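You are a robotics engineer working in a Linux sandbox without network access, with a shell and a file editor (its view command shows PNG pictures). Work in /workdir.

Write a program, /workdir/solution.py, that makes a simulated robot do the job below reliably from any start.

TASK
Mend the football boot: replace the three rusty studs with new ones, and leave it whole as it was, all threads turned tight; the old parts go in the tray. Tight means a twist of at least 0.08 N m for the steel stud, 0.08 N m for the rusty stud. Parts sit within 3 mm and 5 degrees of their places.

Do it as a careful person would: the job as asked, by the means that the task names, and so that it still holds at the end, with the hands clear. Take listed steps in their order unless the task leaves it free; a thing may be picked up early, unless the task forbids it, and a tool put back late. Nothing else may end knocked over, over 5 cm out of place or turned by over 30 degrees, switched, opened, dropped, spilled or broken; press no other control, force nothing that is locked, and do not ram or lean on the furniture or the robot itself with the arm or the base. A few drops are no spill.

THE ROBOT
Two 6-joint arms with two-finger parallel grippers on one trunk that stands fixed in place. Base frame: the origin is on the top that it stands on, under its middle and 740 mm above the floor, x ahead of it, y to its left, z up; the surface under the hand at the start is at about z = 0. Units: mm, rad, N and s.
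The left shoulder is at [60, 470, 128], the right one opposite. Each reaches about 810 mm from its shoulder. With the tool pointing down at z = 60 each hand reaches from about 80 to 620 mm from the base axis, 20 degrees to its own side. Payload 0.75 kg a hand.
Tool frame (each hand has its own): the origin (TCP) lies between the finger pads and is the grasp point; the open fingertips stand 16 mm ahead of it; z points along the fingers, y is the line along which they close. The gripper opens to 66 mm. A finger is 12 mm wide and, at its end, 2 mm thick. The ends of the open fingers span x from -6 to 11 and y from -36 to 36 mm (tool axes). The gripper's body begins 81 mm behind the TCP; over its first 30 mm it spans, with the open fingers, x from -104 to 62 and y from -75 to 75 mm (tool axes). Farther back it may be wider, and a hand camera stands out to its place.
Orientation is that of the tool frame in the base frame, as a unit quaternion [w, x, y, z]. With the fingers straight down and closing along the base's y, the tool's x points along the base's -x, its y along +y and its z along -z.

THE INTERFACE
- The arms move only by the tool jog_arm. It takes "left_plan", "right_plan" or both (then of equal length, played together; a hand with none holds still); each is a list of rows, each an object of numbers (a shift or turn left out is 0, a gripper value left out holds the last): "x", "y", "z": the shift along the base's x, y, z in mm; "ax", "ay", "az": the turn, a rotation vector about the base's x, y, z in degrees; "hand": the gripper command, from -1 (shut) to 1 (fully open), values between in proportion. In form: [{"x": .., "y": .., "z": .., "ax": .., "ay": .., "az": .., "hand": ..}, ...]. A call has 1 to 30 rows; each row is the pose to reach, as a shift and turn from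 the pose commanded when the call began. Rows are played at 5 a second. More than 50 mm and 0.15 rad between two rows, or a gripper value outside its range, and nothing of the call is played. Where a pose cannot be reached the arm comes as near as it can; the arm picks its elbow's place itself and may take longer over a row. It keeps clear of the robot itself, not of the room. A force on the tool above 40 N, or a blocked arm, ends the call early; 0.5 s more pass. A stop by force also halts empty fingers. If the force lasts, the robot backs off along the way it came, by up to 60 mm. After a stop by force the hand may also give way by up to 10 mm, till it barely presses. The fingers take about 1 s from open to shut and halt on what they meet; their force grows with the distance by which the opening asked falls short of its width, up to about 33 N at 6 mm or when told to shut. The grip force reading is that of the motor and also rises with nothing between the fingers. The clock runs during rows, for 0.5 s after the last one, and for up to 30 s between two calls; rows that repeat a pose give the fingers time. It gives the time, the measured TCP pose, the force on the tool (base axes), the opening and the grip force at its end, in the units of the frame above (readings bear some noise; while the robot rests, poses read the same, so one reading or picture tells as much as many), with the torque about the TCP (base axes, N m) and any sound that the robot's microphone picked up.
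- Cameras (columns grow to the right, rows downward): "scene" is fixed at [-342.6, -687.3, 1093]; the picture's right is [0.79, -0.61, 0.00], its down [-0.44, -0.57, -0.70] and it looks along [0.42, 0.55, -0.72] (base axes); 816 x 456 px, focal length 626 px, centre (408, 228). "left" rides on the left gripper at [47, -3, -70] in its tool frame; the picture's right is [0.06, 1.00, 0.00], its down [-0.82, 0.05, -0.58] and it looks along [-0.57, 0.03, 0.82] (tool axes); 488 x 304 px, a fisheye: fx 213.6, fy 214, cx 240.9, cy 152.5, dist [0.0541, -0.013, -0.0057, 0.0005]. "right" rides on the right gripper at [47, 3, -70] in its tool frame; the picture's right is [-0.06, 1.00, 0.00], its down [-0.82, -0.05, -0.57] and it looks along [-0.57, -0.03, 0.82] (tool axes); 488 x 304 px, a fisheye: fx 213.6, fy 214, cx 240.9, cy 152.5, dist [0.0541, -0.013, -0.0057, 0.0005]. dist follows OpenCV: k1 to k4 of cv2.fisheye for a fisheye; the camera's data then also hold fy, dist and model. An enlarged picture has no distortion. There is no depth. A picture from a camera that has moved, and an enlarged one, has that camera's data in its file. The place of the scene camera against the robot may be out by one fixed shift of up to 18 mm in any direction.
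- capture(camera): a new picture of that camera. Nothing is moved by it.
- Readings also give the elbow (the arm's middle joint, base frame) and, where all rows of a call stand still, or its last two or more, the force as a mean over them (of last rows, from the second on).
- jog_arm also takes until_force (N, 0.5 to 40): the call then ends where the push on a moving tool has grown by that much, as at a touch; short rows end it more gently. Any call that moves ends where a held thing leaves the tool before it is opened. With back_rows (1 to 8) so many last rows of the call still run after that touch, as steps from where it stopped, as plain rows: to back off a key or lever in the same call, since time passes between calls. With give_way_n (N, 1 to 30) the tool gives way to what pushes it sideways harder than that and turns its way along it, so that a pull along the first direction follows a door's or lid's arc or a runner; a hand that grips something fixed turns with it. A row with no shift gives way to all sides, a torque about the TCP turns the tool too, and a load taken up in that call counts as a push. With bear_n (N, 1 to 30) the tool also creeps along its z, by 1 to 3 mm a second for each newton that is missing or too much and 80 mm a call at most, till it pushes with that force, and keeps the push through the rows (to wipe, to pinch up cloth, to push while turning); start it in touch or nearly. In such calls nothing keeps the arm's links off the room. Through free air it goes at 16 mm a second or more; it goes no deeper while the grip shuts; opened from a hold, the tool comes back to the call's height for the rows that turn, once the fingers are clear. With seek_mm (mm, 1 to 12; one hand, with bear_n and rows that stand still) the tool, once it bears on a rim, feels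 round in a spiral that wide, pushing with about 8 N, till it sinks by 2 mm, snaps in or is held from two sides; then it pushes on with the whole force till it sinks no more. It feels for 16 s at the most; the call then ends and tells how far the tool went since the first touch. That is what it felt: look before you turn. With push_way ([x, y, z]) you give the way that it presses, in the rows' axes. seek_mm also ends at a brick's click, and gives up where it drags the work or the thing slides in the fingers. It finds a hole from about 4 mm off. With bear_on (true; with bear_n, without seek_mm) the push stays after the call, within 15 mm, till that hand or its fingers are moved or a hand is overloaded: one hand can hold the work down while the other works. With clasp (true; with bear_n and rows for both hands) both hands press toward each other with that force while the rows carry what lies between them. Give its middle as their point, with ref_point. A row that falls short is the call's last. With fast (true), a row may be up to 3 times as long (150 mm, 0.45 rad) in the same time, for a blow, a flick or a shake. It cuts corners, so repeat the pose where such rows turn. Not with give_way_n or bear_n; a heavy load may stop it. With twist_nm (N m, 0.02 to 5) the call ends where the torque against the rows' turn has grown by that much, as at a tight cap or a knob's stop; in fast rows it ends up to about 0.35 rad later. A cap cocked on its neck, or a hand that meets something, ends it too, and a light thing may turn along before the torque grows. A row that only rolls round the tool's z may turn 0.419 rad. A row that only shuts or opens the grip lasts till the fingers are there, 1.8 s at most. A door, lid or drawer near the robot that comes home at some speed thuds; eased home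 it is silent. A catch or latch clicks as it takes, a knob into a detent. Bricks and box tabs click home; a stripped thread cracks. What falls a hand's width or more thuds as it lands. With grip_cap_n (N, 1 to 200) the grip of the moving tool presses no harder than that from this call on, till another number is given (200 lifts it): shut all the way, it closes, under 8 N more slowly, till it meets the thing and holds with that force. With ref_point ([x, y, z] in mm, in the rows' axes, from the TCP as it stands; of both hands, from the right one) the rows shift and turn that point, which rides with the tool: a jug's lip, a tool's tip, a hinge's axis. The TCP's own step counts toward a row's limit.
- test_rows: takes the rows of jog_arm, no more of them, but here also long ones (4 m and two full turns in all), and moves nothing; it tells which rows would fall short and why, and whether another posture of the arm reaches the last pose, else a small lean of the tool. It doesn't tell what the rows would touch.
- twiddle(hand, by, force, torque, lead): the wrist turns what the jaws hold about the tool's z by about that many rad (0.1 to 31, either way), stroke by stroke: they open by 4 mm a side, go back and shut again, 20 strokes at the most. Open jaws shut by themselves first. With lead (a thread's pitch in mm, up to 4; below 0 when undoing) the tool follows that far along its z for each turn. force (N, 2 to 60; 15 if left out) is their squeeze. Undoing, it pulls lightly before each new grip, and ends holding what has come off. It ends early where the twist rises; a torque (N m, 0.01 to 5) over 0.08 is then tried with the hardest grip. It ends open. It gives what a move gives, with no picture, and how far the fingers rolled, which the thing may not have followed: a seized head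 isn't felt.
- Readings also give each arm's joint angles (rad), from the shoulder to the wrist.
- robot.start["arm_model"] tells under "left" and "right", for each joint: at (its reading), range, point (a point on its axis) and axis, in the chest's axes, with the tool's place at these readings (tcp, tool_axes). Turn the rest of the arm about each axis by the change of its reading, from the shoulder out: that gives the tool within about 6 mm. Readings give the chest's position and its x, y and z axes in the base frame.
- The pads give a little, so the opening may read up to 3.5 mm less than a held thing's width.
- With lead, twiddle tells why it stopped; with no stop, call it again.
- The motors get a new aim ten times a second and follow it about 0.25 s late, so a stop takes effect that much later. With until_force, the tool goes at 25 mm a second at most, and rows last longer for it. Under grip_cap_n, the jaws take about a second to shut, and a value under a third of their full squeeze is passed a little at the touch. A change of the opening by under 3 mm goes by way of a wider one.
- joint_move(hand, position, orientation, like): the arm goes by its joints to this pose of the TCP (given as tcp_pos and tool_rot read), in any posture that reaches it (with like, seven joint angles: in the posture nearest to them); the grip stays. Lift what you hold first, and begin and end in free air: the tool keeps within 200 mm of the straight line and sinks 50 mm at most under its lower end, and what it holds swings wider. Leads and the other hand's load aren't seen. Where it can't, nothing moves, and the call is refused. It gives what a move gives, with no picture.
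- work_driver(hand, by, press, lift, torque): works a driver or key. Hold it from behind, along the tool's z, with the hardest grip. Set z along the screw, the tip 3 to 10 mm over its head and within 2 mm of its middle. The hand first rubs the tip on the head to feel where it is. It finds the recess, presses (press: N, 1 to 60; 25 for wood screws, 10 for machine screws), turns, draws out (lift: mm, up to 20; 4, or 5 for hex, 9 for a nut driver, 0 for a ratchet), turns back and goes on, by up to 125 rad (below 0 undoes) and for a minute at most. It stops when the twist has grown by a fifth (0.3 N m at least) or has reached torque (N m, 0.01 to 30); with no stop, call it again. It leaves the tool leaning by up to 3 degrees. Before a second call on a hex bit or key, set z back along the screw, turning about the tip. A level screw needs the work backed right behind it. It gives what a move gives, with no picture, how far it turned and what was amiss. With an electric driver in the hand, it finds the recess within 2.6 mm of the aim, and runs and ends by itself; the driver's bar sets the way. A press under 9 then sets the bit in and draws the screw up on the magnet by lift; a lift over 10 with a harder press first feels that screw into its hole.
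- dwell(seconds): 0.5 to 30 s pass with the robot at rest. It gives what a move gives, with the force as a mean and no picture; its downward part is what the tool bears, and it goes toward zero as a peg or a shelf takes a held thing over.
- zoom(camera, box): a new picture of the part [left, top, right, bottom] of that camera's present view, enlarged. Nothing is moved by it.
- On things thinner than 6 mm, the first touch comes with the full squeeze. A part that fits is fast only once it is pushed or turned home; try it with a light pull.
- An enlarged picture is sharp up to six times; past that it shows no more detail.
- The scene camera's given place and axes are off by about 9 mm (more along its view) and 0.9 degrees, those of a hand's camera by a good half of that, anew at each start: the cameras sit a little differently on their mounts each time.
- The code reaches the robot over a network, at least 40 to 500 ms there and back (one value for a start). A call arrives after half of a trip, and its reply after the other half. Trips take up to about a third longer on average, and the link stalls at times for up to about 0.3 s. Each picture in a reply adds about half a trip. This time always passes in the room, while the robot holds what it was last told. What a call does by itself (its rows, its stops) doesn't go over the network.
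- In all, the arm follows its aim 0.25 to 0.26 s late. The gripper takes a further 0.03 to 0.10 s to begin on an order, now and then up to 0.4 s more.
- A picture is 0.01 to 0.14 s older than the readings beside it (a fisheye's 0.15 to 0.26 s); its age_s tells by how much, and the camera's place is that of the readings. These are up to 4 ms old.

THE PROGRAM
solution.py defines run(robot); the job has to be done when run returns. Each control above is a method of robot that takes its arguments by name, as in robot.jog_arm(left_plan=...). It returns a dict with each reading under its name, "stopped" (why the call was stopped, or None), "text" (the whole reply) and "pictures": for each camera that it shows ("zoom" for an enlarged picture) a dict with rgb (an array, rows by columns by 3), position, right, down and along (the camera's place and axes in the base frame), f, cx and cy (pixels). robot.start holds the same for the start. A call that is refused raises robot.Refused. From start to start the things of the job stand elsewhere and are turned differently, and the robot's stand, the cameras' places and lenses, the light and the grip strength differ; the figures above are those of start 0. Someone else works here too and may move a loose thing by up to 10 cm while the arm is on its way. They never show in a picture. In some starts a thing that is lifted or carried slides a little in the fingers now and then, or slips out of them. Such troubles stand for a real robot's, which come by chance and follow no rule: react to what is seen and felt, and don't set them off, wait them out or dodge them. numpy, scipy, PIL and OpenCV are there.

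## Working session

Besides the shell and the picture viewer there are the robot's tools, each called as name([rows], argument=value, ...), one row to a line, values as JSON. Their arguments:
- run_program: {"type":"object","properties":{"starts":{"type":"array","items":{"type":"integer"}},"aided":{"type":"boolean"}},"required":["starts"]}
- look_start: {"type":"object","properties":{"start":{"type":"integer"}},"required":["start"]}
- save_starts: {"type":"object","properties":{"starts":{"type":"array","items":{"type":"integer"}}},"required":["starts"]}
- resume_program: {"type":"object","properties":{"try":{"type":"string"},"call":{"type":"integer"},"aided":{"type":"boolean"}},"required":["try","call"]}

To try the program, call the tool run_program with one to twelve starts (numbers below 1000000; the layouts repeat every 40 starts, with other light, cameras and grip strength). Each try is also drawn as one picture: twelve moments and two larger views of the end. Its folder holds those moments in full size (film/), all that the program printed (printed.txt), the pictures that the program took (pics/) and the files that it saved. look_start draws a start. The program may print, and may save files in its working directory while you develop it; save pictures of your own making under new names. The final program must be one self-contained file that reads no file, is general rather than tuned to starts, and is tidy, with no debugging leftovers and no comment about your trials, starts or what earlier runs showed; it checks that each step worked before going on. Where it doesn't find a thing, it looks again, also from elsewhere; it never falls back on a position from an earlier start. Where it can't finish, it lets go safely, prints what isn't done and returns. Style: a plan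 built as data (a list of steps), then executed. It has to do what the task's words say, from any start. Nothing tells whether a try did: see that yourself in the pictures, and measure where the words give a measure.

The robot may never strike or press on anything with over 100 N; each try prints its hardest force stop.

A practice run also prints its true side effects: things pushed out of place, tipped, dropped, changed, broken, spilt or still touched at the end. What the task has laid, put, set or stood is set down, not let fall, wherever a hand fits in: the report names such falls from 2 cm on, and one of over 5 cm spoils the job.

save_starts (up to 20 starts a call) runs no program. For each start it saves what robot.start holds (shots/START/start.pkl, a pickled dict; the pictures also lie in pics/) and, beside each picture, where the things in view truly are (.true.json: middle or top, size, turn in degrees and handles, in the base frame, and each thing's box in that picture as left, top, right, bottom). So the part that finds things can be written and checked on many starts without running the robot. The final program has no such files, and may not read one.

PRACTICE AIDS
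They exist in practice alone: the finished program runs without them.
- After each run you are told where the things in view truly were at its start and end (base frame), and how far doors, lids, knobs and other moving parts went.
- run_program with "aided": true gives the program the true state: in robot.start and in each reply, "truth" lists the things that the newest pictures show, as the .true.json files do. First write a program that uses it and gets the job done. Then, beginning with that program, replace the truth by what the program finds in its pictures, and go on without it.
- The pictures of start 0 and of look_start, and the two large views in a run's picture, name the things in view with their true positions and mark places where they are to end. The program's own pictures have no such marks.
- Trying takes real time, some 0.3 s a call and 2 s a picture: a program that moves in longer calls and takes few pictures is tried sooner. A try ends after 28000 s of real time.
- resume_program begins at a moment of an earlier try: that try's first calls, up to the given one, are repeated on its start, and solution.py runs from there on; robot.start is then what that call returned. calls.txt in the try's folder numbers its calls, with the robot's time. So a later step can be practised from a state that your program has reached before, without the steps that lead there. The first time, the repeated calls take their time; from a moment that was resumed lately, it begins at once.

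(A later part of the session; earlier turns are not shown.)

```bash
cd /workdir && cat k_50_things.py k_60_look.py
```

```text
# ---------------------------------------------------------------------------------------------
# Recognising things in pictures.
# ---------------------------------------------------------------------------------------------

CELL = 2.5
GRID = np.stack(np.meshgrid(np.arange(-80, 680, CELL), np.arange(-620, 520, CELL), indexing="ij"), axis=-1)


def from_above(shot, image, height, unseen=0.0):
    """Lays a one-channel image of the shot onto the table's grid, at this height."""
    local = apply(inv(shot.camera), np.concatenate([GRID, np.full(GRID.shape[:2] + (1,), height)], axis=-1))
    at = shot.pixels(local)
    flat = np.clip(at - 0.5, -9, 9999).astype(np.float32)
    laid = cv2.remap(image.astype(np.float32), flat[..., 0], flat[..., 1], cv2.INTER_LINEAR)
    return np.where(shot.sees(at) & (local[..., 2] > 0), laid, unseen).astype(np.float32)


def best_places(evidence, outline, yaws, rim=10.0):
    """For each yaw, where a flat shape has the most evidence inside it and the least around it; best first."""
    half = int((norm(outline).max() + rim) / CELL) + 2
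    places = []
    for yaw in yaws:
        inside = np.zeros((2 * half + 1, 2 * half + 1), np.uint8)
        corners = outline @ turn([0, 0, yaw])[:2, :2].T / CELL + half
        cv2.fillPoly(inside, [np.round(corners[:, ::-1] * 16).astype(np.int32)], 1, shift=4)
        ring = (cv2.distanceTransform(1 - inside, cv2.DIST_L2, 5) <= rim / CELL) & (inside == 0)
        score = cv2.filter2D(evidence, -1, inside / inside.sum() - ring / ring.sum(), borderType=cv2.BORDER_CONSTANT)
        cell = np.unravel_index(score.argmax(), score.shape)
        places.append((score[cell], on_table(*GRID[cell], yaw)))
    return sorted(places, key=lambda place: -place[0])


def fit_boot(shot, boot, tight, bare, spread=(3, 3, 3, 1, 1, 1), search=6.0):
    """Where the picture shows the boot to be, starting within about `search` mm of the frame `boot`.

    Returns its frame, the share of its outline that lies on edges, and the covariance of the camera's pose against it.
    """
    eye = shot.camera[:3, 3]
    pivot, pixel = pose(place=eye), (eye[2] - SOLE_TOP + 30) / shot.focal[0]

    def frame_of(x):
        return pivot @ small_pose(x) @ inv(pivot) @ boot

    x, share, covariance = fit_outline(shot, lambda frame: boot_outline(shot, frame, tight, bare),
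                                       lambda x: inv(shot.camera) @ frame_of(x), np.zeros(6), spread,
                                       np.maximum(search / pixel / np.array([1, 2, 4, 8, 16]), 2))
    return frame_of(x), share, covariance


def search_boot(shot):
    """Like fit_boot, wherever the boot is: its sole is white, with darker things all around."""
    white = cv2.GaussianBlur(shot.rgb.min(axis=2).astype(np.float32), (0, 0), 1.0)
    dark, light = np.percentile(white[shot.hidden == 0], [40, 96])
    evidence = from_above(shot, ramp(white, dark, light + 1) - 0.4, SOLE_TOP - 2)
    best = best_places(evidence, SOLE_UPPER[:, :2], range(0, 360, 5))[0][1]
    fits = [fit_boot(shot, best @ pose(turn([0, 0, yaw])), (), (), (15, 15, 15, 3, 3, 4), 18) for yaw in (0, 180)]
    return fit_boot(shot, max(fits, key=lambda fit: fit[1])[0], range(len(SOCKETS)), (), (12, 12, 12, 3, 3, 3))


def redness(shot, points):
    """How much redder than blue the picture is at these points, as a log ratio; nan if they are hidden."""
    at = shot.project(points)
    if not shot.sees(at).all():
        return np.nan
    red, _, blue = np.log(np.median(shot.colours(at[None])[0], axis=0) + 5)
    return red - blue


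# -- things on the table, which is green

def tints(colours):
    """How green, how warm and how light colours are, as log ratios."""
    red, green, blue = np.moveaxis(np.log(colours + 5.0), -1, 0)
    return green - (red + blue) / 2, red - blue, (red + green + blue) / 3


def ramp(values, low, high):
    return np.clip((values - low) / (high - low), 0, 1).astype(np.float32)


class Paints:
    """For each pixel of a shot, from 0 to 1, how much it looks like the table, wood, the red tray and so on."""

    def __init__(self, shot, blur=1.0):
        green, warm, light = tints(cv2.GaussianBlur(shot.rgb.astype(np.float32), (0, 0), blur))
        bare = (green > 0.1) & (np.abs(warm) < 0.4) & (light > 3.8) & (shot.hidden == 0)
        if bare.sum() < 200:
            bare = shot.hidden == 0
        bare &= green > np.median(green[bare]) - 0.04

        def beyond_table(values):
            small = [cv2.resize(image.astype(np.float32), (61, 61), interpolation=cv2.INTER_AREA)
                     for image in (bare * (values - np.median(values[bare])), bare)]
            local = cv2.GaussianBlur(small[0], (0, 0), 5) / (cv2.GaussianBlur(small[1], (0, 0), 5) + 0.02)
            return values - np.median(values[bare]) - cv2.resize(local, values.shape[::-1])

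        green, warm, light = map(beyond_table, (green, warm, light))
        self.red = ramp(warm, 0.3, 0.7) * ramp(-green, 0.35, 0.5)
        self.wood = ramp(warm, 0.25, 0.5) * ramp(green, -0.25, -0.18)
        self.rust = ramp(warm, 0.3, 0.6) * ramp(-green, 0.18, 0.25) * (1 - self.red)
        self.table = ramp(green, -0.085, -0.025) * ramp(-np.abs(warm), -0.4, -0.25) * ramp(light, -1.1, -0.7)
        self.grey = ramp(-green, 0.025, 0.085) * ramp(-np.abs(warm), -0.5, -0.3) * ramp(light, -0.9, -0.5)


def box_corners(half, rounding=0.0):
    """The corners of a box that stands on the table."""
    return np.array([[x * (half[0] - rounding), y * (half[1] - rounding), 0] + point for x in (-1, 1) for y in (-1, 1)
                     for point in rings([[rounding, 0], [rounding, 2 * half[2]]], 12 if rounding else 1)])


def warmer_inside(colours):
    warm = tints(colours)[1]
    return (warm[:, :-4] - warm[:, 4:]) / 0.15


def find_box(shot, paint, half, rounding=0.0):
    """How sure it is, from 0 to 1, that a warm-coloured box of this size shows, and its frame."""
    outline = half[:2] * [[1, 1], [1, -1], [-1, -1], [-1, 1]]
    score, guess = best_places(from_above(shot, paint, 1.3 * half[2]), outline, range(0, 180, 10))[0]
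    if score < 0.3:
        return 0.0, None
    corners = box_corners(half, rounding)
    pixel = norm(shot.camera[:3, 3] - guess[:3, 3]) / shot.focal[0]
    x, share, _ = fit_outline(shot, lambda frame: [(*hull_outline(shot, frame, corners, 4), warmer_inside)],
                              lambda x: inv(shot.camera) @ guess @ pose(turn([0, 0, x[3]]), x[:3]),
                              np.zeros(4), [10, 10, 3, 8], np.maximum(np.array([12, 6, 3, 2]) / pixel, 2))
    found = guess @ pose(turn([0, 0, x[3]]), x[:3])
    return score * share, found


def find_leaflet(shots, paints):
    """The frame of the leaflet, at the middle of its front foot with x to its back; None if none shows."""
    along, up = np.meshgrid(np.linspace(-0.94, 0.94, 9), np.linspace(0.04, 0.96, 6))
    edge = np.linspace(-0.94, 0.94, 16)
    samples = [np.c_[along.ravel(), up.ravel()], np.c_[edge, np.full(16, 0.025)], np.c_[edge, np.full(16, -0.03)],
               np.c_[np.repeat([-1.05, 1.05], 6), np.tile(np.linspace(0.05, 0.6, 6), 2)]]
    weights = np.concatenate([np.full(len(part), weight / len(part)) for part, weight in zip(samples, (1, 1, -1, -0.5))])
    along, up = np.vstack(samples).T
    points = np.c_[0 * up, along * LEAFLET_WIDTH / 2, up * LEAFLET_LENGTH] @ turn([0, LEAFLET_LEAN, 0]).T

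    def frames(x):
        return pose(about(2, np.radians(x[:, 2])), np.c_[x[:, :2], 0 * x[:, 0]])

    def scores(x):
        total, seen = 0, 0
        for shot, paint in zip(shots, paints):
            local = apply(inv(shot.camera) @ frames(x), points)
            at = shot.pixels(local)
            visible = shot.sees(at) & (local[..., 2] > 0)
            at = np.clip(at, 0, shot.size - 1).astype(int)
            total = total + visible * (paint.grey - paint.table)[at[..., 1], at[..., 0]]
            seen = seen + visible
        return total / (seen + 0.3) @ weights

    chance = np.random.default_rng(0)
    x = chance.uniform([220, -520, -40], [640, 520, 40], (3000, 3))
    for spread in (24, 16, 10, 6, 4, 2):
        best = x[np.argsort(-scores(x))[:20]]
        x = np.vstack([best, np.repeat(best, 25, axis=0) + spread * chance.normal(size=(500, 3)) * [0.6, 1.5, 0.2]])
    score = scores(x)
    return frames(x)[score.argmax()] if score.max() > 1.2 else None


# -- studs

RESTING_TILTS = (0, 90, 114)     # on its shank, on its knurl, on its cone


def resting(place, yaw, tilt):
    """The frame of a stud that rests on a level surface with its middle over this place."""
    axes = turn([0, 0, yaw]) @ turn([0, tilt, 0])
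    lowest = np.min(np.vstack([STUD_HEAD, STUD_SHANK]) @ axes[2])
    return pose(axes, np.asarray(place) - STUD_MIDDLE * axes[:, 2] * [1, 1, 0] - lowest * UP)


def stud_spots(shot, paints):
    """Places on the table where a patch of steel or rust of about a stud's size shows."""
    spots = []
    for paint, rusty in ((paints.grey, False), (paints.rust, True)):
        patches = cv2.morphologyEx(((paint > 0.5) & (shot.hidden == 0)).astype(np.uint8), cv2.MORPH_OPEN,
                                   cv2.getStructuringElement(cv2.MORPH_ELLIPSE, (5, 5)))
        _, _, stats, middles = cv2.connectedComponentsWithStats(patches)
        for area, middle in zip(stats[1:, 4], middles[1:] + 0.5):
            place = shot.on_level(middle, STUD_MIDDLE)
            local = apply(inv(shot.camera), place)
            area *= local[2] ** 3 / norm(local) / np.prod(shot.focal)
            ring = shot.project(place + rings([[22, 0]], 24))
            ring = ring[shot.sees(ring)].astype(int)
            if 70 < area < 1100 and np.sum((paints.table + paints.wood)[ring[:, 1], ring[:, 0]]) > 11:
                spots.append((place, rusty))
    return spots


def fit_stud(shot, stud, axes, spread, search=1.5):
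    """Fits a stud's frame to the picture, starting within about `search` mm of it.

    `spread` is how far it may be shifted along and turned about these axes.
    Returns the frame and the share of its outline that lies on edges.
    """
    middle = pose(axes, apply(stud, STUD_MIDDLE * UP))
    pixel = norm(shot.camera[:3, 3] - middle[:3, 3]) / shot.focal[0]

    def frame_of(x):
        return middle @ small_pose(x) @ inv(middle) @ stud

    x, share, _ = fit_outline(shot, lambda frame: stud_outline(shot, frame), lambda x: inv(shot.camera) @ frame_of(x),
                              np.zeros(6), spread, np.maximum(np.array([search, search / 2, 0.6, 0.4]) / pixel, 2))
    return frame_of(x), share


class StudSearch:
    """Tells how well a stud's edges and colour match a shot, for many shifts across the picture at once."""

    PIXELS_A_MM = 2.5
    BODY, AROUND = rings([[1.5, 25], [3, 20], [5, 14], [6, 9]], 8), 2.0

    def __init__(self, shot, paint, near):
        self.shot = shot
        self.scale = self.PIXELS_A_MM * norm(shot.camera[:3, 3] - near) / shot.focal[0]

        def scaled(image):
            return cv2.resize(image.astype(np.float32), None, fx=self.scale, fy=self.scale, interpolation=cv2.INTER_AREA)

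        down, right = np.gradient(2 * np.log(cv2.GaussianBlur(scaled(shot.rgb), (0, 0), 0.9) + 12), axis=(0, 1))
        edges = [ramp(contrast(right * np.cos(a) + down * np.sin(a)), 0.2, 1.3) for a in np.arange(8) * np.pi / 8]
        maps = np.where(scaled(shot.hidden) > 0, 0.4, edges + [scaled(paint), 1 - scaled(paint)])
        self.maps = np.pad(maps, ((0, 0), (1, 1), (1, 1)), constant_values=0.4)

    def best(self, stud, within):
        """The best score, from 0 to 1, of this frame shifted by up to so many mm, and the stud's middle's pixel then."""
        shot, frame = self.shot, inv(self.shot.camera) @ stud
        points, normals = (np.concatenate(part) for part in list(zip(*stud_outline(shot, frame)))[:2])
        rim, outward = hull_outline(shot, frame, np.vstack([STUD_HEAD, STUD_SHANK]), 3)
        parts = [(shot.pixels(apply(frame, points)), np.round(np.arctan2(*normals.T[::-1]) / np.pi * 8) % 8, 0.6),
                 (shot.pixels(apply(frame, self.BODY)), 8, 0.2),
                 (shot.pixels(apply(frame, rim)) + outward * self.AROUND * self.PIXELS_A_MM / self.scale, 9, 0.2)]
        steps = np.arange(-int(within * self.PIXELS_A_MM), within * self.PIXELS_A_MM)
        shifts = np.stack(np.meshgrid(steps, steps), axis=-1).reshape(-1, 2).astype(int)
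        shifts, score = shifts[norm(shifts) <= steps[-1]], 0
        for at, layer, weight in parts:
            cell = np.clip((at * self.scale + 1).astype(int) + shifts[:, None], 0, np.array(self.maps.shape[:0:-1]) - 1)
            score = score + weight * self.maps[np.int_(layer), cell[..., 1], cell[..., 0]].mean(axis=1)
        return score.max(), shot.project(apply(stud, STUD_MIDDLE * UP)) + shifts[score.argmax()] / self.scale


def find_stud(shot, paint, guesses, within, axes=np.eye(3), spread=(3, 3, 3, 0.3, 0.3, 8), plane=UP):
    """Which of these frames, shifted by up to so many mm in a plane, shows a stud: how sure that is, and the frame."""
    search = StudSearch(shot, paint, guesses[0][:3, 3])
    found = sorted(((*search.best(guess, within), guess) for guess in guesses), key=lambda entry: -entry[0])
    fits, tried = [], []
    for _, pixel, guess in found:
        if len(fits) < 4 and all(angle(guess[:3, 2], axis) > 12 for axis in tried):
            tried.append(guess[:3, 2])
            to_middle, ray = apply(guess, STUD_MIDDLE * UP) - shot.camera[:3, 3], shot.rays(pixel)
            across = ray if plane is None else plane
            frame, share = fit_stud(shot, shifted(guess, ray * (to_middle @ across) / (ray @ across) - to_middle), axes, spread)
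            fits.append(((share + search.best(frame, 0.8)[0]) / 2, frame))
    return max(fits, key=lambda fit: fit[0])


def all_restings(place):
    return [resting(place, yaw, tilt) for tilt in RESTING_TILTS for yaw in range(0, 360, 10 if tilt else 360)]


# ---------------------------------------------------------------------------------------------
# Moving about and looking around.
# ---------------------------------------------------------------------------------------------

SURE = 0.66      # the least score at which a stud counts as seen


def eyes_around(target, distances, leans):
    """Places for a camera, at these distances from the target and these angles from straight above."""
    ways = [turn([0, 0, yaw]) @ turn([0, lean, 0]) @ UP for lean in leans for yaw in range(0, 360, 30 if lean else 360)]
    return np.array([target + distance * way for distance in distances for way in ways])


class Lookout:
    """The two arms and what is known of the table. One arm is out at a time, the other one waits aside."""

    def __init__(self, robot):
        self.arms = [Arm(robot, "right"), Arm(robot, "left")]
        self.room = Room([arm.chain.shoulder for arm in self.arms])
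        self.out = list(self.arms)
        self.sureness = {"tray": 0.0, "block": 0.0}

    # -- moving

    def travel(self, arm, joints, without=None):
        """Takes an arm to these joint angles through free air."""
        for other in [other for other in self.out if other is not arm]:
            self.park(other)
        self.out = [arm]
        self.go(arm, joints, without)

    def go(self, arm, joints, without=None):
        stops = self.room.way(arm, joints, arm.opening, without, arm.hold)
        if stops is None:
            raise Trouble(f"the {arm.name} arm finds no free way")
        path = [q for a, b in zip(stops, stops[1:]) for q in np.linspace(a, b, arm.rows_between(a, b) + 1)[1:]]
        if not arm.follow(path):
            raise Trouble(f"the {arm.name} arm was stopped: {arm.reply['stopped']}")

    def park(self, arm):
        self.go(arm, arm.parked)
        self.out = [other for other in self.out if other is not arm]

    def viewpoint(self, arm, target, eyes, costs=0.0, without=None):
        """The cheapest joint angles that put the camera at one of `eyes`, with the target clear of the fingers."""
        axes = axes_along(target - eyes)[:, None] @ AROUND[::2, :3, :3] @ turn([0, 19 if arm.hold is None else 28, 0])
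        joints = arm.joints_for(pose(axes, eyes[:, None] - axes @ arm.mount[:3, 3]))
        cost = norm((joints - arm.joints) * [0.3, 0.3, 0.3, 0.3, 0.3, 0.15]) + 0.5 * np.abs(joints[..., 3])
        cost = np.where(arm.chain.slack(joints) > 0.08, cost + np.reshape(costs, (-1, 1)), np.inf)
        if self.room.surveyed and target[2] < SOLE_TOP:
            cost[~self.room.in_sight(eyes, target, without)] = np.inf
        joints, cost = joints.reshape(-1, 6), cost.ravel()
        order = np.argsort(cost)[:np.isfinite(cost).sum()]
        for first in range(0, len(order), 100):
            some = order[first:first + 100]
            free = some[self.room.clearance(arm, joints[some], FULL_OPENING, load=arm.hold) > 15]
            if len(free):
                return joints[free[0]]
        return None

    def look_from(self, arm, target, eye, without=None):
        """Aims an arm's camera at the target, from `eye` or as near to it as it gets."""
        shifts = np.stack(np.meshgrid(*[np.arange(-135, 136, 45)] * 2, [0, 25, 50]), axis=-1).reshape(-1, 3)
        joints = self.viewpoint(arm, np.asarray(target, float), np.add(eye, shifts), norm(shifts) / 40, without)
        if joints is not None:
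            self.travel(arm, joints)
        return joints is not None

    def mask(self, shot, arm, boot=None, without=None):
        """Marks what the held stud and, if given, the boot at this frame hide."""
        if arm.hold is not None:
            shot.hide_things([apply(arm.tool @ arm.hold, part) for part in (STUD_HEAD, STUD_SHANK)])
        if boot is not None:
            shot.hide_things([apply(boot, np.vstack([SOLE_UPPER, SOLE_LOWER]))])
            shot.hide_things([apply(stud.frame, STUD_HEAD) for stud in self.room.studs if stud.socket is not None])
        return shot

    # -- the boot, which also shows each arm what its readings are off by

    def fix(self, arm, points=SOLE_UPPER):
        """Looks at these points of the boot and corrects the arm's idea of where it is.

        Returns the shot, and where the boot then lies by that arm's reckoning.
        """
        room = self.room
        tight = [stud.socket for stud in room.studs if stud.tight]
        if room.surveyed:
            shot = self.mask(arm.look_at(apply(room.boot, points)), arm)
            found, share, covariance = fit_boot(shot, room.boot, tight, room.bare_sockets())
            if share < 0.7:
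                found, share, covariance = fit_boot(shot, room.boot, tight, room.bare_sockets(), (6, 6, 6, 2, 2, 2), 14)
        else:
            shot = arm.look_at(apply(room.boot, points), 25)
            found, share, covariance = search_boot(shot)
        eye = inv(found) @ shot.camera
        DBG('fix', arm, shot, eye @ inv(arm.mount), share, covariance, tight, room)
        if share < 0.65:
            return None, None
        arm.fixes.append((arm.read, eye, covariance))
        arm.error = least_squares(arm.misfit, arm.error, loss="soft_l1", args=(room.boot,)).x
        shot.camera = arm.tool @ arm.mount
        return shot, shot.camera @ inv(eye)

    def ready(self):
        for arm in self.arms:
            arm.take_aim()
            arm.grip(FULL_OPENING)
            self.park(arm)
        for arm in self.arms:
            for x, y in ((None, None), (330, 380), (250, 300), (380, 470)):
                if x is not None:
                    self.look_from(arm, [x, -arm.chain.sign * y, 0], [x, -arm.chain.sign * y, 385])
                if arm.calibrate_camera():
                    break
            else:
                raise Trouble(f"the {arm.name} camera did not make out its fingers")

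    def find_boot(self):
        arm = self.arms[0]
        for x, y in ((220, 0), (280, -60), (160, -60), (240, 120), (240, -200)):
            if not self.look_from(arm, [x + 10, y + 20, SOLE_TOP], [x, y - 70, 420]):
                continue
            found, share, _ = search_boot(arm.picture([94, 2, 394, 302]))
            if share > 0.7:
                self.room.boot = on_table(*apply(found, SOLE_TOP * UP)[:2], yaw_of(found))
                return
        raise Trouble("the boot was not found")

    def learn_arms(self):
        """Views the boot from several sides with each arm, and settles where it is and what is rusty."""
        room, reds = self.room, []
        room.studs = [Stud(room.standing_in(k, 0), False, k) for k in range(len(SOCKETS))]
        middle = apply(room.boot, [0, 0, SOLE_TOP])
        for arm in self.arms:
            for x, y in ((0, 60), (-110, 110), (90, 130), (-20, 200), (0, -20), (60, 60), (-60, 40)):
                if len(arm.fixes) < 4 and self.look_from(arm, middle, np.r_[middle[:2] + [x, -arm.chain.sign * y], 385]):
                    shot, boot = self.fix(arm)
                    if shot is not None:
                        reds.append([redness(shot, apply(boot, seat(k) + rings([[2, 21]], 8))) for k in range(len(SOCKETS))])
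            if len(arm.fixes) < 2:
                raise Trouble(f"the {arm.name} camera did not make out the boot")
        count = len(Arm.ERROR_SPREAD)
        x = np.r_[self.arms[0].error, self.arms[1].error, room.boot[:2, 3], yaw_of(room.boot)]
        x = least_squares(lambda x: np.concatenate([arm.misfit(x[k * count:(k + 1) * count], on_table(*x[-3:]))
                                                    for k, arm in enumerate(self.arms)]), x, loss="soft_l1").x
        self.arms[0].error, self.arms[1].error, room.boot = x[:count], x[count:-3], on_table(*x[-3:])
        red = np.nanmedian(reds, axis=0)
        room.studs = [Stud(room.standing_in(k, 0), red[k] > np.nanmin(red) + 0.5, k) for k in range(len(SOCKETS))]

    # -- the table

    def lying_about(self):
        return [stud for stud in self.room.studs if stud.socket is None and not stud.in_tray]

    def close_look(self, arm, place, rusty, within, guesses=None):
        """Enlarges a place on the table; the frame of the stud that rests there, or None."""
        shot = self.mask(arm.look_at(place + STUD_MIDDLE * UP + rings([[within + 22, 0]], 8), 0), arm, self.room.boot)
        if not shot.sees(shot.project(place + STUD_MIDDLE * UP), 20):
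            return None
        paints = Paints(shot, 1.5)
        sure, frame = find_stud(shot, paints.rust if rusty else paints.grey, guesses or all_restings(place), within)
        DBG('stud', arm, shot, sure, frame)
        return frame if sure > SURE else None

    def scan(self, arm):
        """Takes in the tray, the block and the loose studs that the camera has before it."""
        room = self.room
        shot = self.mask(arm.picture([114, 0, 374, 260]), arm, room.boot)
        paints, eye = Paints(shot), shot.camera[:3, 3]
        for name, paint, half, rounding in (("tray", paints.red, TRAY_HALF, 12), ("block", paints.wood, BLOCK_HALF, 0)):
            sure, frame = find_box(shot, paint, half, rounding)
            if sure > min(self.sureness[name], 0.7) and sure > 0.25:
                self.sureness[name] = sure
                setattr(room, name, on_table(*frame[:2, 3], yaw_of(frame)))
        spots = [(place, rusty) for place, rusty in stud_spots(shot, paints) if angle(eye - place, UP) < 40]
        for stud in self.lying_about():
            in_view = shot.sees(shot.project(stud.middle + rings([[18, 0]], 8)), 8).all() and angle(eye - stud.middle, UP) < 30
            if in_view and room.in_sight(eye[None], stud.middle, stud)[0]:
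                if all(norm(place - stud.middle) > 14 for place, _ in spots):
                    spots.append((stud.middle, stud.rusty))
                    room.studs.remove(stud)
        for place, rusty in spots:
            if all(norm(place - stud.middle) > 14 for stud in room.studs):
                frame = self.close_look(arm, place * [1, 1, 0], rusty, 8)
                if frame is not None and all(norm(apply(frame, STUD_MIDDLE * UP) - stud.middle) > 14 for stud in room.studs):
                    room.studs.append(Stud(frame, rusty))
        return shot, paints

    def survey(self):
        """Looks over the whole table from above."""
        room, (x, y) = self.room, self.room.boot[:2, 3]
        right, left = self.arms
        views = []
        for arm, x, y in ((left, x - 110, 230), (left, x + 100, 230), (right, x + 100, y - 20), (right, x - 100, y - 20),
                          (right, 150, -230), (right, 340, -250), (right, 230, -420)):
            if self.look_from(arm, [x, y, 0], [x, y, 385]):
                views.append(self.scan(arm))
        room.leaflet = find_leaflet(*zip(*views))
        room.surveyed = True
```

```bash
cd /workdir && cat k_70_hands.py x_dbg.py x_3.py x_4.py build.py feas.py sv.py mont.py
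```

```text
# ---------------------------------------------------------------------------------------------
# Handling studs.
# ---------------------------------------------------------------------------------------------

STROKE = 5.6            # rad of the last joint
TURNING_HEIGHT = 161.3  # of the fingertips, which so stay above the socket's boss
HOVER = 30.0


class Hands(Lookout):

    def holds_stud(self, arm):
        return 15.0 < arm.opening < 19.8

    def socket_fix(self, arm, socket):
        """Where the boot lies by the arm's reckoning, from a look at this socket and its surroundings."""
        _, boot = self.fix(arm, seat(socket) + rings([[85, 0]], 12))
        if boot is None:
            raise Trouble("the sole was not made out from near")
        return boot

    def see_held(self, arm):
        """Finds how the stud sits in the fingers."""
        tool, hold = arm.tool, arm.hold
        shot = arm.look_at(apply(tool, apply(hold, STUD_MIDDLE * UP) + np.vstack([22 * np.eye(3), -22 * np.eye(3)])), 0)
        paints, band = Paints(shot, 1.5), pose(place=apply(hold, STUD_BAND * UP))
        guesses = [tool @ band @ pose(turn([0, slant, 0])) @ inv(band) @ hold for slant in range(-30, 31, 5)]
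        sure, frame = find_stud(shot, paints.rust if arm.stud.rusty else paints.grey, guesses, 5, tool[:3, :3],
                                (2, 0.5, 2, 1.5, 6, 1.5), None)
        DBG('held', arm, shot, sure, frame)
        if sure < 0.55:
            raise Trouble("the stud in the fingers was not made out")
        arm.hold = inv(tool) @ frame

    def take(self, arm, stud, hold):
        self.room.studs.remove(stud)
        arm.stud, arm.hold = stud, hold
        stud.socket, stud.threaded, stud.tight = None, False, False

    def leave(self, arm, frame, socket=None):
        stud, arm.stud, arm.hold = arm.stud, None, None
        stud.frame, stud.socket = frame, socket
        self.room.studs.append(stud)
        return stud

    def pick(self, arm, stud, hold):
        """Picks a loose stud off the table or out of a socket."""
        room = self.room
        tools, cost = reaches(room, arm, stud.frame, hold[None], stud)
        if not np.isfinite(cost).any():
            raise Trouble("the stud cannot be reached")
        tool = tools[0, cost[0].argmin()]
        arm.grip(OPENING)
        self.travel(arm, arm.joints_for(backed_off(tool)))
        if stud.socket is None:
            place = stud.middle * [1, 1, 0]
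            frame = self.close_look(arm, place, stud.rusty, 12)
            if frame is None:
                raise Trouble("the stud is not where it was")
        else:
            frame = room.standing_in(stud.socket, boot=self.socket_fix(arm, stud.socket))
        tool = lined_up(tool, hold, frame)
        arm.slide(backed_off(tool, 22))
        arm.slide(tool, 10)
        arm.settle(tool)
        DBG('at', arm, 'before grip', tool)
        arm.grip(0)
        DBG('at', arm, 'gripped', tool)
        if not self.holds_stud(arm):
            raise Trouble("the fingers missed the stud")
        self.take(arm, stud, inv(arm.tool) @ frame)
        arm.slide(shifted(arm.tool, HOVER * UP), 10)
        self.see_held(arm)

    def put_in(self, arm, socket):
        """Stands the held stud in a socket, on the start of its thread."""
        room = self.room
        tools, cost = reaches(room, arm, room.standing_in(socket), arm.hold[None])
        if not np.isfinite(cost).any():
            raise Trouble("the socket cannot be reached")
        self.travel(arm, arm.joints_for(shifted(tools[0, cost[0].argmin()], HOVER * UP)))
        for height in (12, 4):
            self.see_held(arm)
            boot = self.socket_fix(arm, socket)
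            tool = lined_up(arm.tool, arm.hold, room.standing_in(socket, THREAD_LENGTH + height, boot))
            arm.slide(tool, 10)
            arm.settle(tool, 0.8, point=arm.hold[:3, 3])
            DBG('at', arm, 'above', tool)
        arm.slide(shifted(tool, -7 * UP), 3)
        DBG('at', arm, 'pressed', shifted(tool, -4 * UP))
        self.see_held(arm)
        boot = self.socket_fix(arm, socket)
        DBG('off', arm, apply(inv(room.standing_in(socket, boot=boot)), (arm.tool @ arm.hold)[:3, 3]))
        arm.take_aim()
        arm.grip(OPENING)
        self.leave(arm, room.standing_in(socket), socket)
        DBG('at', arm, 'released', tool)
        arm.slide(backed_off(arm.tool), 10)
        DBG('at', arm, 'backed', tool)

    def turning_pose(self, arm, frame, last_joint):
        """The tool upright over a stud's frame, its fingertips at the frame's origin, with the last joint so."""
        tool = frame @ pose(POINTING_DOWN) @ pose(place=[0, 0, -TIP])
        roll = arm.chain.sign * (last_joint - arm.joints_for(tool)[5])
        return tool @ pose(about(2, roll)) @ pose(place=[-0.6, 0, 0])

    def come_to_turn(self, arm, socket, last_joint):
        """Sets the open fingers about a socket's stud, from straight above."""
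        room, height = self.room, TURNING_HEIGHT - seat(socket)[2]
        arm.grip(OPENING)
        self.travel(arm, arm.joints_for(backed_off(self.turning_pose(arm, room.standing_in(socket, height), last_joint))))
        frame = room.standing_in(socket, height, self.socket_fix(arm, socket))
        tool = self.turning_pose(arm, pose(place=frame[:3, 3]), last_joint)
        arm.slide(backed_off(tool, 22))
        arm.slide(tool, 10)
        arm.settle(tool)
        return tool

    def unscrew(self, arm, socket):
        """Turns a stud out and lifts it off."""
        stud, start = self.room.stud_in(socket), arm.chain.sign * STROKE / 2
        tool = self.come_to_turn(arm, socket, start)
        stud.tight = False
        for stroke in range(12):
            arm.grip(0)
            DBG('at', arm, 'gripped', tool)
            if not self.holds_stud(arm):
                raise Trouble("the fingers did not get the stud")
            arm.roll(-STROKE)
            if stroke >= 5:
                low = arm.tool
                arm.slide(shifted(low, 9 * UP), 3)
                DBG('at', arm, 'pulled', low)
                if arm.tool[2, 3] > low[2, 3] + 6 and self.holds_stud(arm):
                    self.take(arm, stud, inv(low) @ self.room.standing_in(socket))
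                    arm.slide(shifted(low, HOVER * UP), 10)
                    return self.see_held(arm)
                arm.take_aim()
            arm.grip(OPENING)
            arm.roll(STROKE)
            arm.settle(tool, 1.5)
        raise Trouble("the stud does not come out")

    def screw_in(self, arm, socket):
        """Turns a stud home and tight."""
        stud, start = self.room.stud_in(socket), -arm.chain.sign * STROKE / 2
        tool = self.come_to_turn(arm, socket, start)
        for stroke in range(12):
            arm.grip(0)
            DBG('at', arm, 'gripped', tool)
            if not self.holds_stud(arm):
                raise Trouble("the fingers did not get the stud")
            arm.slide(shifted(arm.tool, -2 * UP))
            seated = not arm.roll(STROKE, twist_nm=0.15)
            DBG('at', arm, 'rolled', tool)
            if seated:
                arm.take_aim()
                arm.roll(min(0.7, 3.1 - arm.chain.sign * arm.joints[5]), 0.2)
                DBG('at', arm, 'tightened', tool)
            arm.take_aim()
            arm.grip(OPENING)
            if seated:
                stud.threaded = stud.tight = True
                stud.frame = self.room.standing_in(socket, 0)
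                arm.slide(backed_off(arm.tool), 10)
                return
            arm.roll(arm.chain.sign * (start - arm.joints[5]))
            arm.settle(tool, 1.5)
        raise Trouble("the stud does not get tight")

import pickle,os,time,traceback
np.set_printoptions(precision=1,suppress=True,linewidth=220)
_log=open('log.txt','w');_print=print;_n=[0];_shots=[]
def P(*a): _print(*a,file=_log,flush=True)
class Spy:
    def __init__(s,robot): s._r=robot;s.start=robot.start;s.Refused=robot.Refused;s.n=0;s.truth=[];s.time=0
    def __getattr__(s,k):
        f=getattr(s._r,k)
        def g(**kw):
            r=f(**kw);s.n+=1;s.truth=r.get('truth',s.truth);s.time=r.get('time',s.time)
            ex=[l for l in r['text'].split('\n') if l and not l.startswith(('left','right','chest','time','truth'))]
            if k!='zoom' and (r.get('stopped') or ex): P('   !',s.n,k,r.get('stopped'),[e[:150] for e in ex])
            return r
        return g
def near_truth(arm,p,r=45):
    return [(t['name'][0],t['centre'],t['yaw'],t['tilt']) for t in arm.robot.truth if 'stud' in t['name'] and norm(np.array(t['centre'])-p)<r]
def keep(kind,im):
    _n[0]+=1;os.makedirs('d',exist_ok=True);cv2.imwrite('d/%03d_%s.jpg'%(_n[0],kind),im,[1,92]);return _n[0]
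def dots(im,shot,frame,edges,k):
    for pts,_,_ in edges:
        for p in shot.pixels(apply(frame,pts)):
            if shot.sees(p): cv2.circle(im,(int(p[0]*k),int(p[1]*k)),0,(0,255,255) if k==1 else (0,0,255),-1)
def DBG(kind,arm,*a):
    head='%d t%.0f %s %s'%(arm.robot.n,arm.robot.time,arm.name[0],kind)
    if kind=='fix':
        shot,seen,share,cov,tight,room=a;f=inv(seen@arm.mount);im=shot.rgb[...,::-1].copy()
        dots(im,shot,f,boot_outline(shot,f,tight,room.bare_sockets() if room.studs else ()),1);n=keep(kind,im)
        P(head,'#%d'%n,'%.2f'%share,pose_gap(arm.tool,room.boot@seen),np.sqrt(np.diag(cov)).round(2).tolist())
        _shots.append((n,kind,dict(shot.__dict__),dict(seen=seen,tool=arm.tool,mount=arm.mount,boot=room.boot,hold=arm.hold,tight=tight,bare=room.bare_sockets(),truth=arm.robot.truth)))
    elif kind in('stud','held'):
        shot,sure,frame=a;f=inv(shot.camera)@frame;im=shot.rgb[...,::-1].copy();dots(im,shot,f,stud_outline(shot,f),1);n=keep(kind,im);m=apply(frame,[0,0,13]);h=inv(arm.tool)@frame
        P(head,'#%d'%n,'%.2f'%sure,m,'tilt %.1f'%angle(frame[:3,2],UP),*(['band',apply(h,[0,0,10.5]),'slant %.1f side %.1f'%(slant_of(h),np.degrees(h[1,2]))] if kind=='held' else []),near_truth(arm,m,25))
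        _shots.append((n,kind,dict(shot.__dict__),dict(frame=frame,tool=arm.tool,mount=arm.mount,hold=arm.hold,truth=arm.robot.truth)))
    elif kind=='at':
        tag,tool=a;T=arm.tool;p=pose(place=[0,0,TIP])
        P(head,tag,pose_gap(tool@p,T@p)[:3],'q7 %.2f w %.1f'%(arm.joints[5],arm.opening),'F',arm.force,'Mz %.2f'%(arm.moment@T[:3,2]),near_truth(arm,apply(T,[0,0,TIP]),30))
    else: P(head,*a)
def dump(): pickle.dump(_shots,open('shots.pkl','wb'))
def save(b,tag):
    st=dict(b.__dict__);keepers=[(a,a.robot) for a in b.arms]
    for a in b.arms: a.robot=None;a.reply={k:v for k,v in a.reply.items() if k!='pictures'}
    open(tag+'.pkl','wb').write(pickle.dumps(_plain(st)))
    for a,r in keepers: a.robot=r
    P('SAVED',tag,keepers[0][1].n)
def _plain(o,memo=None):
    memo={} if memo is None else memo
    if id(o) in memo: return memo[id(o)]
    if type(o).__name__ in('Arm','Room','Stud','Shot','Kinematics'):
        d=memo[id(o)]={'__c':type(o).__name__};d.update({k:_plain(v,memo) for k,v in o.__dict__.items()});return d
    if isinstance(o,dict): return {k:_plain(v,memo) for k,v in o.items()}
    if isinstance(o,list): return [_plain(v,memo) for v in o]
    return o
def _rich(o,memo):
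    if id(o) in memo: return memo[id(o)]
    if isinstance(o,dict) and '__c' in o:
        c=globals()[o['__c']];x=memo[id(o)]=c.__new__(c);x.__dict__.update({k:_rich(v,memo) for k,v in o.items() if k!='__c'});return x
    if isinstance(o,dict): return {k:_rich(v,memo) for k,v in o.items()}
    if isinstance(o,list): return [_rich(v,memo) for v in o]
    return o
def load(cls,robot,f):
    b=cls.__new__(cls);b.__dict__.update(_rich(pickle.load(open(f,'rb')),{}))
    for a in b.arms:
        a.robot=robot
        if robot is not None: a.note(robot.start);a.take_aim()
    return b
def run(robot):
    robot=Spy(robot)
    try:
        b=Hands(robot);b.ready();b.find_boot();b.learn_arms();b.survey();room=b.room;save(b,'s0')
        P([(s.middle,s.rusty) for s in b.lying_about()],room.tray[:2,3],room.block[:2,3],room.leaflet[:2,3])
        r,l=b.arms
        b.unscrew(r,2);save(b,'s1')
        b.put_in(r,2);save(b,'s2')
        for slant,arm in((30,l),(-45,l),(45,r),(0,r)):
            try: b.pick(arm,room.stud_in(2),hold_at(slant))
            except Trouble as e: P('TROUBLE',e);continue
            b.put_in(arm,2)
        b.screw_in(r,2)
        s=b.lying_about()[0];b.pick(r,s,hold_at(0))
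    except Exception: P(traceback.format_exc())
    dump()
def run(robot):
    robot=Spy(robot)
    try:
        b=Hands(robot);b.ready();b.find_boot();b.learn_arms();room=b.room
        room.surveyed=True;room.leaflet=on_table(room.boot[0,3]+130,-200,0)
        for arm in b.arms:
            arm.grip(OPENING)
            for k in (1,2,5):
                for slant in (0,40,-40):
                    tools,cost=reaches(room,arm,room.standing_in(k),hold_at(slant)[None],room.stud_in(k))
                    ok=np.flatnonzero(cost[0]<3)
                    for i in (ok[[len(ok)//6,len(ok)//2,5*len(ok)//6]] if slant==0 else ok[[len(ok)//2]]) if len(ok) else []:
                        try: b.travel(arm,arm.joints_for(backed_off(tools[0,i])));b.socket_fix(arm,k)
                        except Trouble as e: P(e)
    except Exception: P(traceback.format_exc())
    dump()
import glob,sys
lib=''.join(open(f).read() for f in sorted(glob.glob('/workdir/k_*.py')))
open('/workdir/core.py','w').write(lib)
if len(sys.argv)>1: open('/workdir/solution.py','w').write(lib+''.join(open(f).read() for f in sys.argv[1:] if f!='final'))
import json,pickle,time,sys
from core import *
np.set_printoptions(precision=1,suppress=True,linewidth=220)
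def truth(s):
    T={}
    for c in ('scene','left','right'):
        for t in json.load(open(f'shots/{s}/pics/000_{c}.true.json'))['things']: T[(t['name'],tuple(t.get('centre',t.get('top'))))]=t
    return list(T.values())
class R: pass
def world(s):
    r=R();r.start=pickle.load(open(f'shots/{s}/start.pkl','rb'));arms=[Arm(r,n) for n in('left','right')]
    room=Room([a.chain.shoulder for a in arms]);room.surveyed=True;T=truth(s)
    h=max((t['centre'] for t in T if 'rusty' in t['name']),key=lambda c:c[1]);room.boot=pose(place=[h[0]-21,h[1]-95,0])
    for t in T:
        if t['name']=='tray': room.tray=pose(turn([0,0,t['yaw']]),t['centre'][:2]+[0])
        if t['name']=='leaflet': room.leaflet=pose(turn([0,0,t['yaw']+90]),t['centre'][:2]+[0])@pose(place=[-96,0,0])
    for k in range(6): room.studs.append(Stud(room.boot@pose(place=seat(k)),k in(1,2,5),k))
    loose=[t for t in T if 'stud' in t['name'] and t['centre'][2]<50]
    return arms,room,loose
def show(c): 
    m=c.min(1);return ' '.join('%d:%.1f'%(SLANTS[i],m[i]) for i in np.argsort(SLANTS) if np.isfinite(m[i]))
if __name__=='__main__':
  for s in map(int,sys.argv[1:]):
    arms,room,loose=world(s);print('==',s,room.boot[:2,3])
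    for k in(1,2,5):
        for a in arms:
            t=time.time();_,c=reaches(room,a,room.boot@pose(place=seat(k)+[0,0,5]),HOLDS,room.studs[k]);print(' socket',k,a.name,show(c))
    for t in loose:
        for yaw in ([0] if t['tilt']==0 else range(0,360,45)):
            F=pose(turn([0,0,yaw])@turn([0,t['tilt'],0]),t['centre'])@pose(place=[0,0,-13])
            for a in arms:
                t0=time.time();c=show(reaches(room,a,F,HOLDS)[1])
                if c or a.name=='right': print(' stud',t['centre'],t['tilt'],yaw,a.name,c)
  print(time.time()-t0)
import pickle,glob,numpy as np,cv2,re
from core import *
from mont import mont
np.set_printoptions(precision=2,suppress=True,linewidth=200)
def shot(d):
    s=Shot.__new__(Shot);s.__dict__.update(d);return s
def data(pat='runs/02[12]_start*'):
    D={}
    for d in sorted(glob.glob(pat)):
        try: out,boot,arms=pickle.load(open(d+'/out.pkl','rb'))
        except Exception as e: continue
        D[int(d.split('start')[1])]=dict(boot=boot,arms=arms,wide=[(shot(o[2]),o[3],o[1]) for o in out if o[0]=='wide'],near=[(shot(o[2]),o[3]) for o in out if o[0]=='near'])
    return D
def draw_stud(im,sh,F,k=1,org=(0,0),col=(0,255,255)):
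    for pts,_,_ in stud_outline(sh,inv(sh.camera)@F):
        for p in (sh.project(apply(F,pts))-org)*k: cv2.circle(im,(int(p[0]),int(p[1])),0,col,-1)
def crop(sh,c,mm=25,size=150):
    p=sh.project(np.array(c,float));r=mm*sh.focal[0]/apply(inv(sh.camera),c)[2];k=size/2/r;org=p-r
    M=np.array([[k,0,-org[0]*k+(k-1)/2],[0,k,-org[1]*k+(k-1)/2]]);return cv2.warpAffine(sh.rgb[...,::-1].copy(),M,(size,size),flags=cv2.INTER_CUBIC),k,org
import sys,cv2,numpy as np
def mont(ims,cols,out,scale=1):
    ims=[cv2.resize(i,None,fx=scale,fy=scale,interpolation=cv2.INTER_CUBIC if scale>1 else cv2.INTER_AREA) if scale!=1 else i for i in ims]
    h=max(i.shape[0] for i in ims);w=max(i.shape[1] for i in ims)
    rows=(len(ims)+cols-1)//cols
    M=np.zeros((rows*h,cols*w,3),np.uint8)
    for k,i in enumerate(ims):
        M[k//cols*h:k//cols*h+i.shape[0],k%cols*w:k%cols*w+i.shape[1]]=i
    cv2.imwrite(out,M)
if __name__=='__main__':
    out,cols,scale=sys.argv[1],int(sys.argv[2]),float(sys.argv[3])
    ims=[]
    for f in sys.argv[4:]:
        i=cv2.imread(f); 
        cv2.putText(i,'/'.join(f.split('/')[-3:]).replace('pics/','')[-34:],(3,12),0,0.4,(0,255,255),1)
        ims.append(i)
    mont(ims,cols,out,scale)
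```

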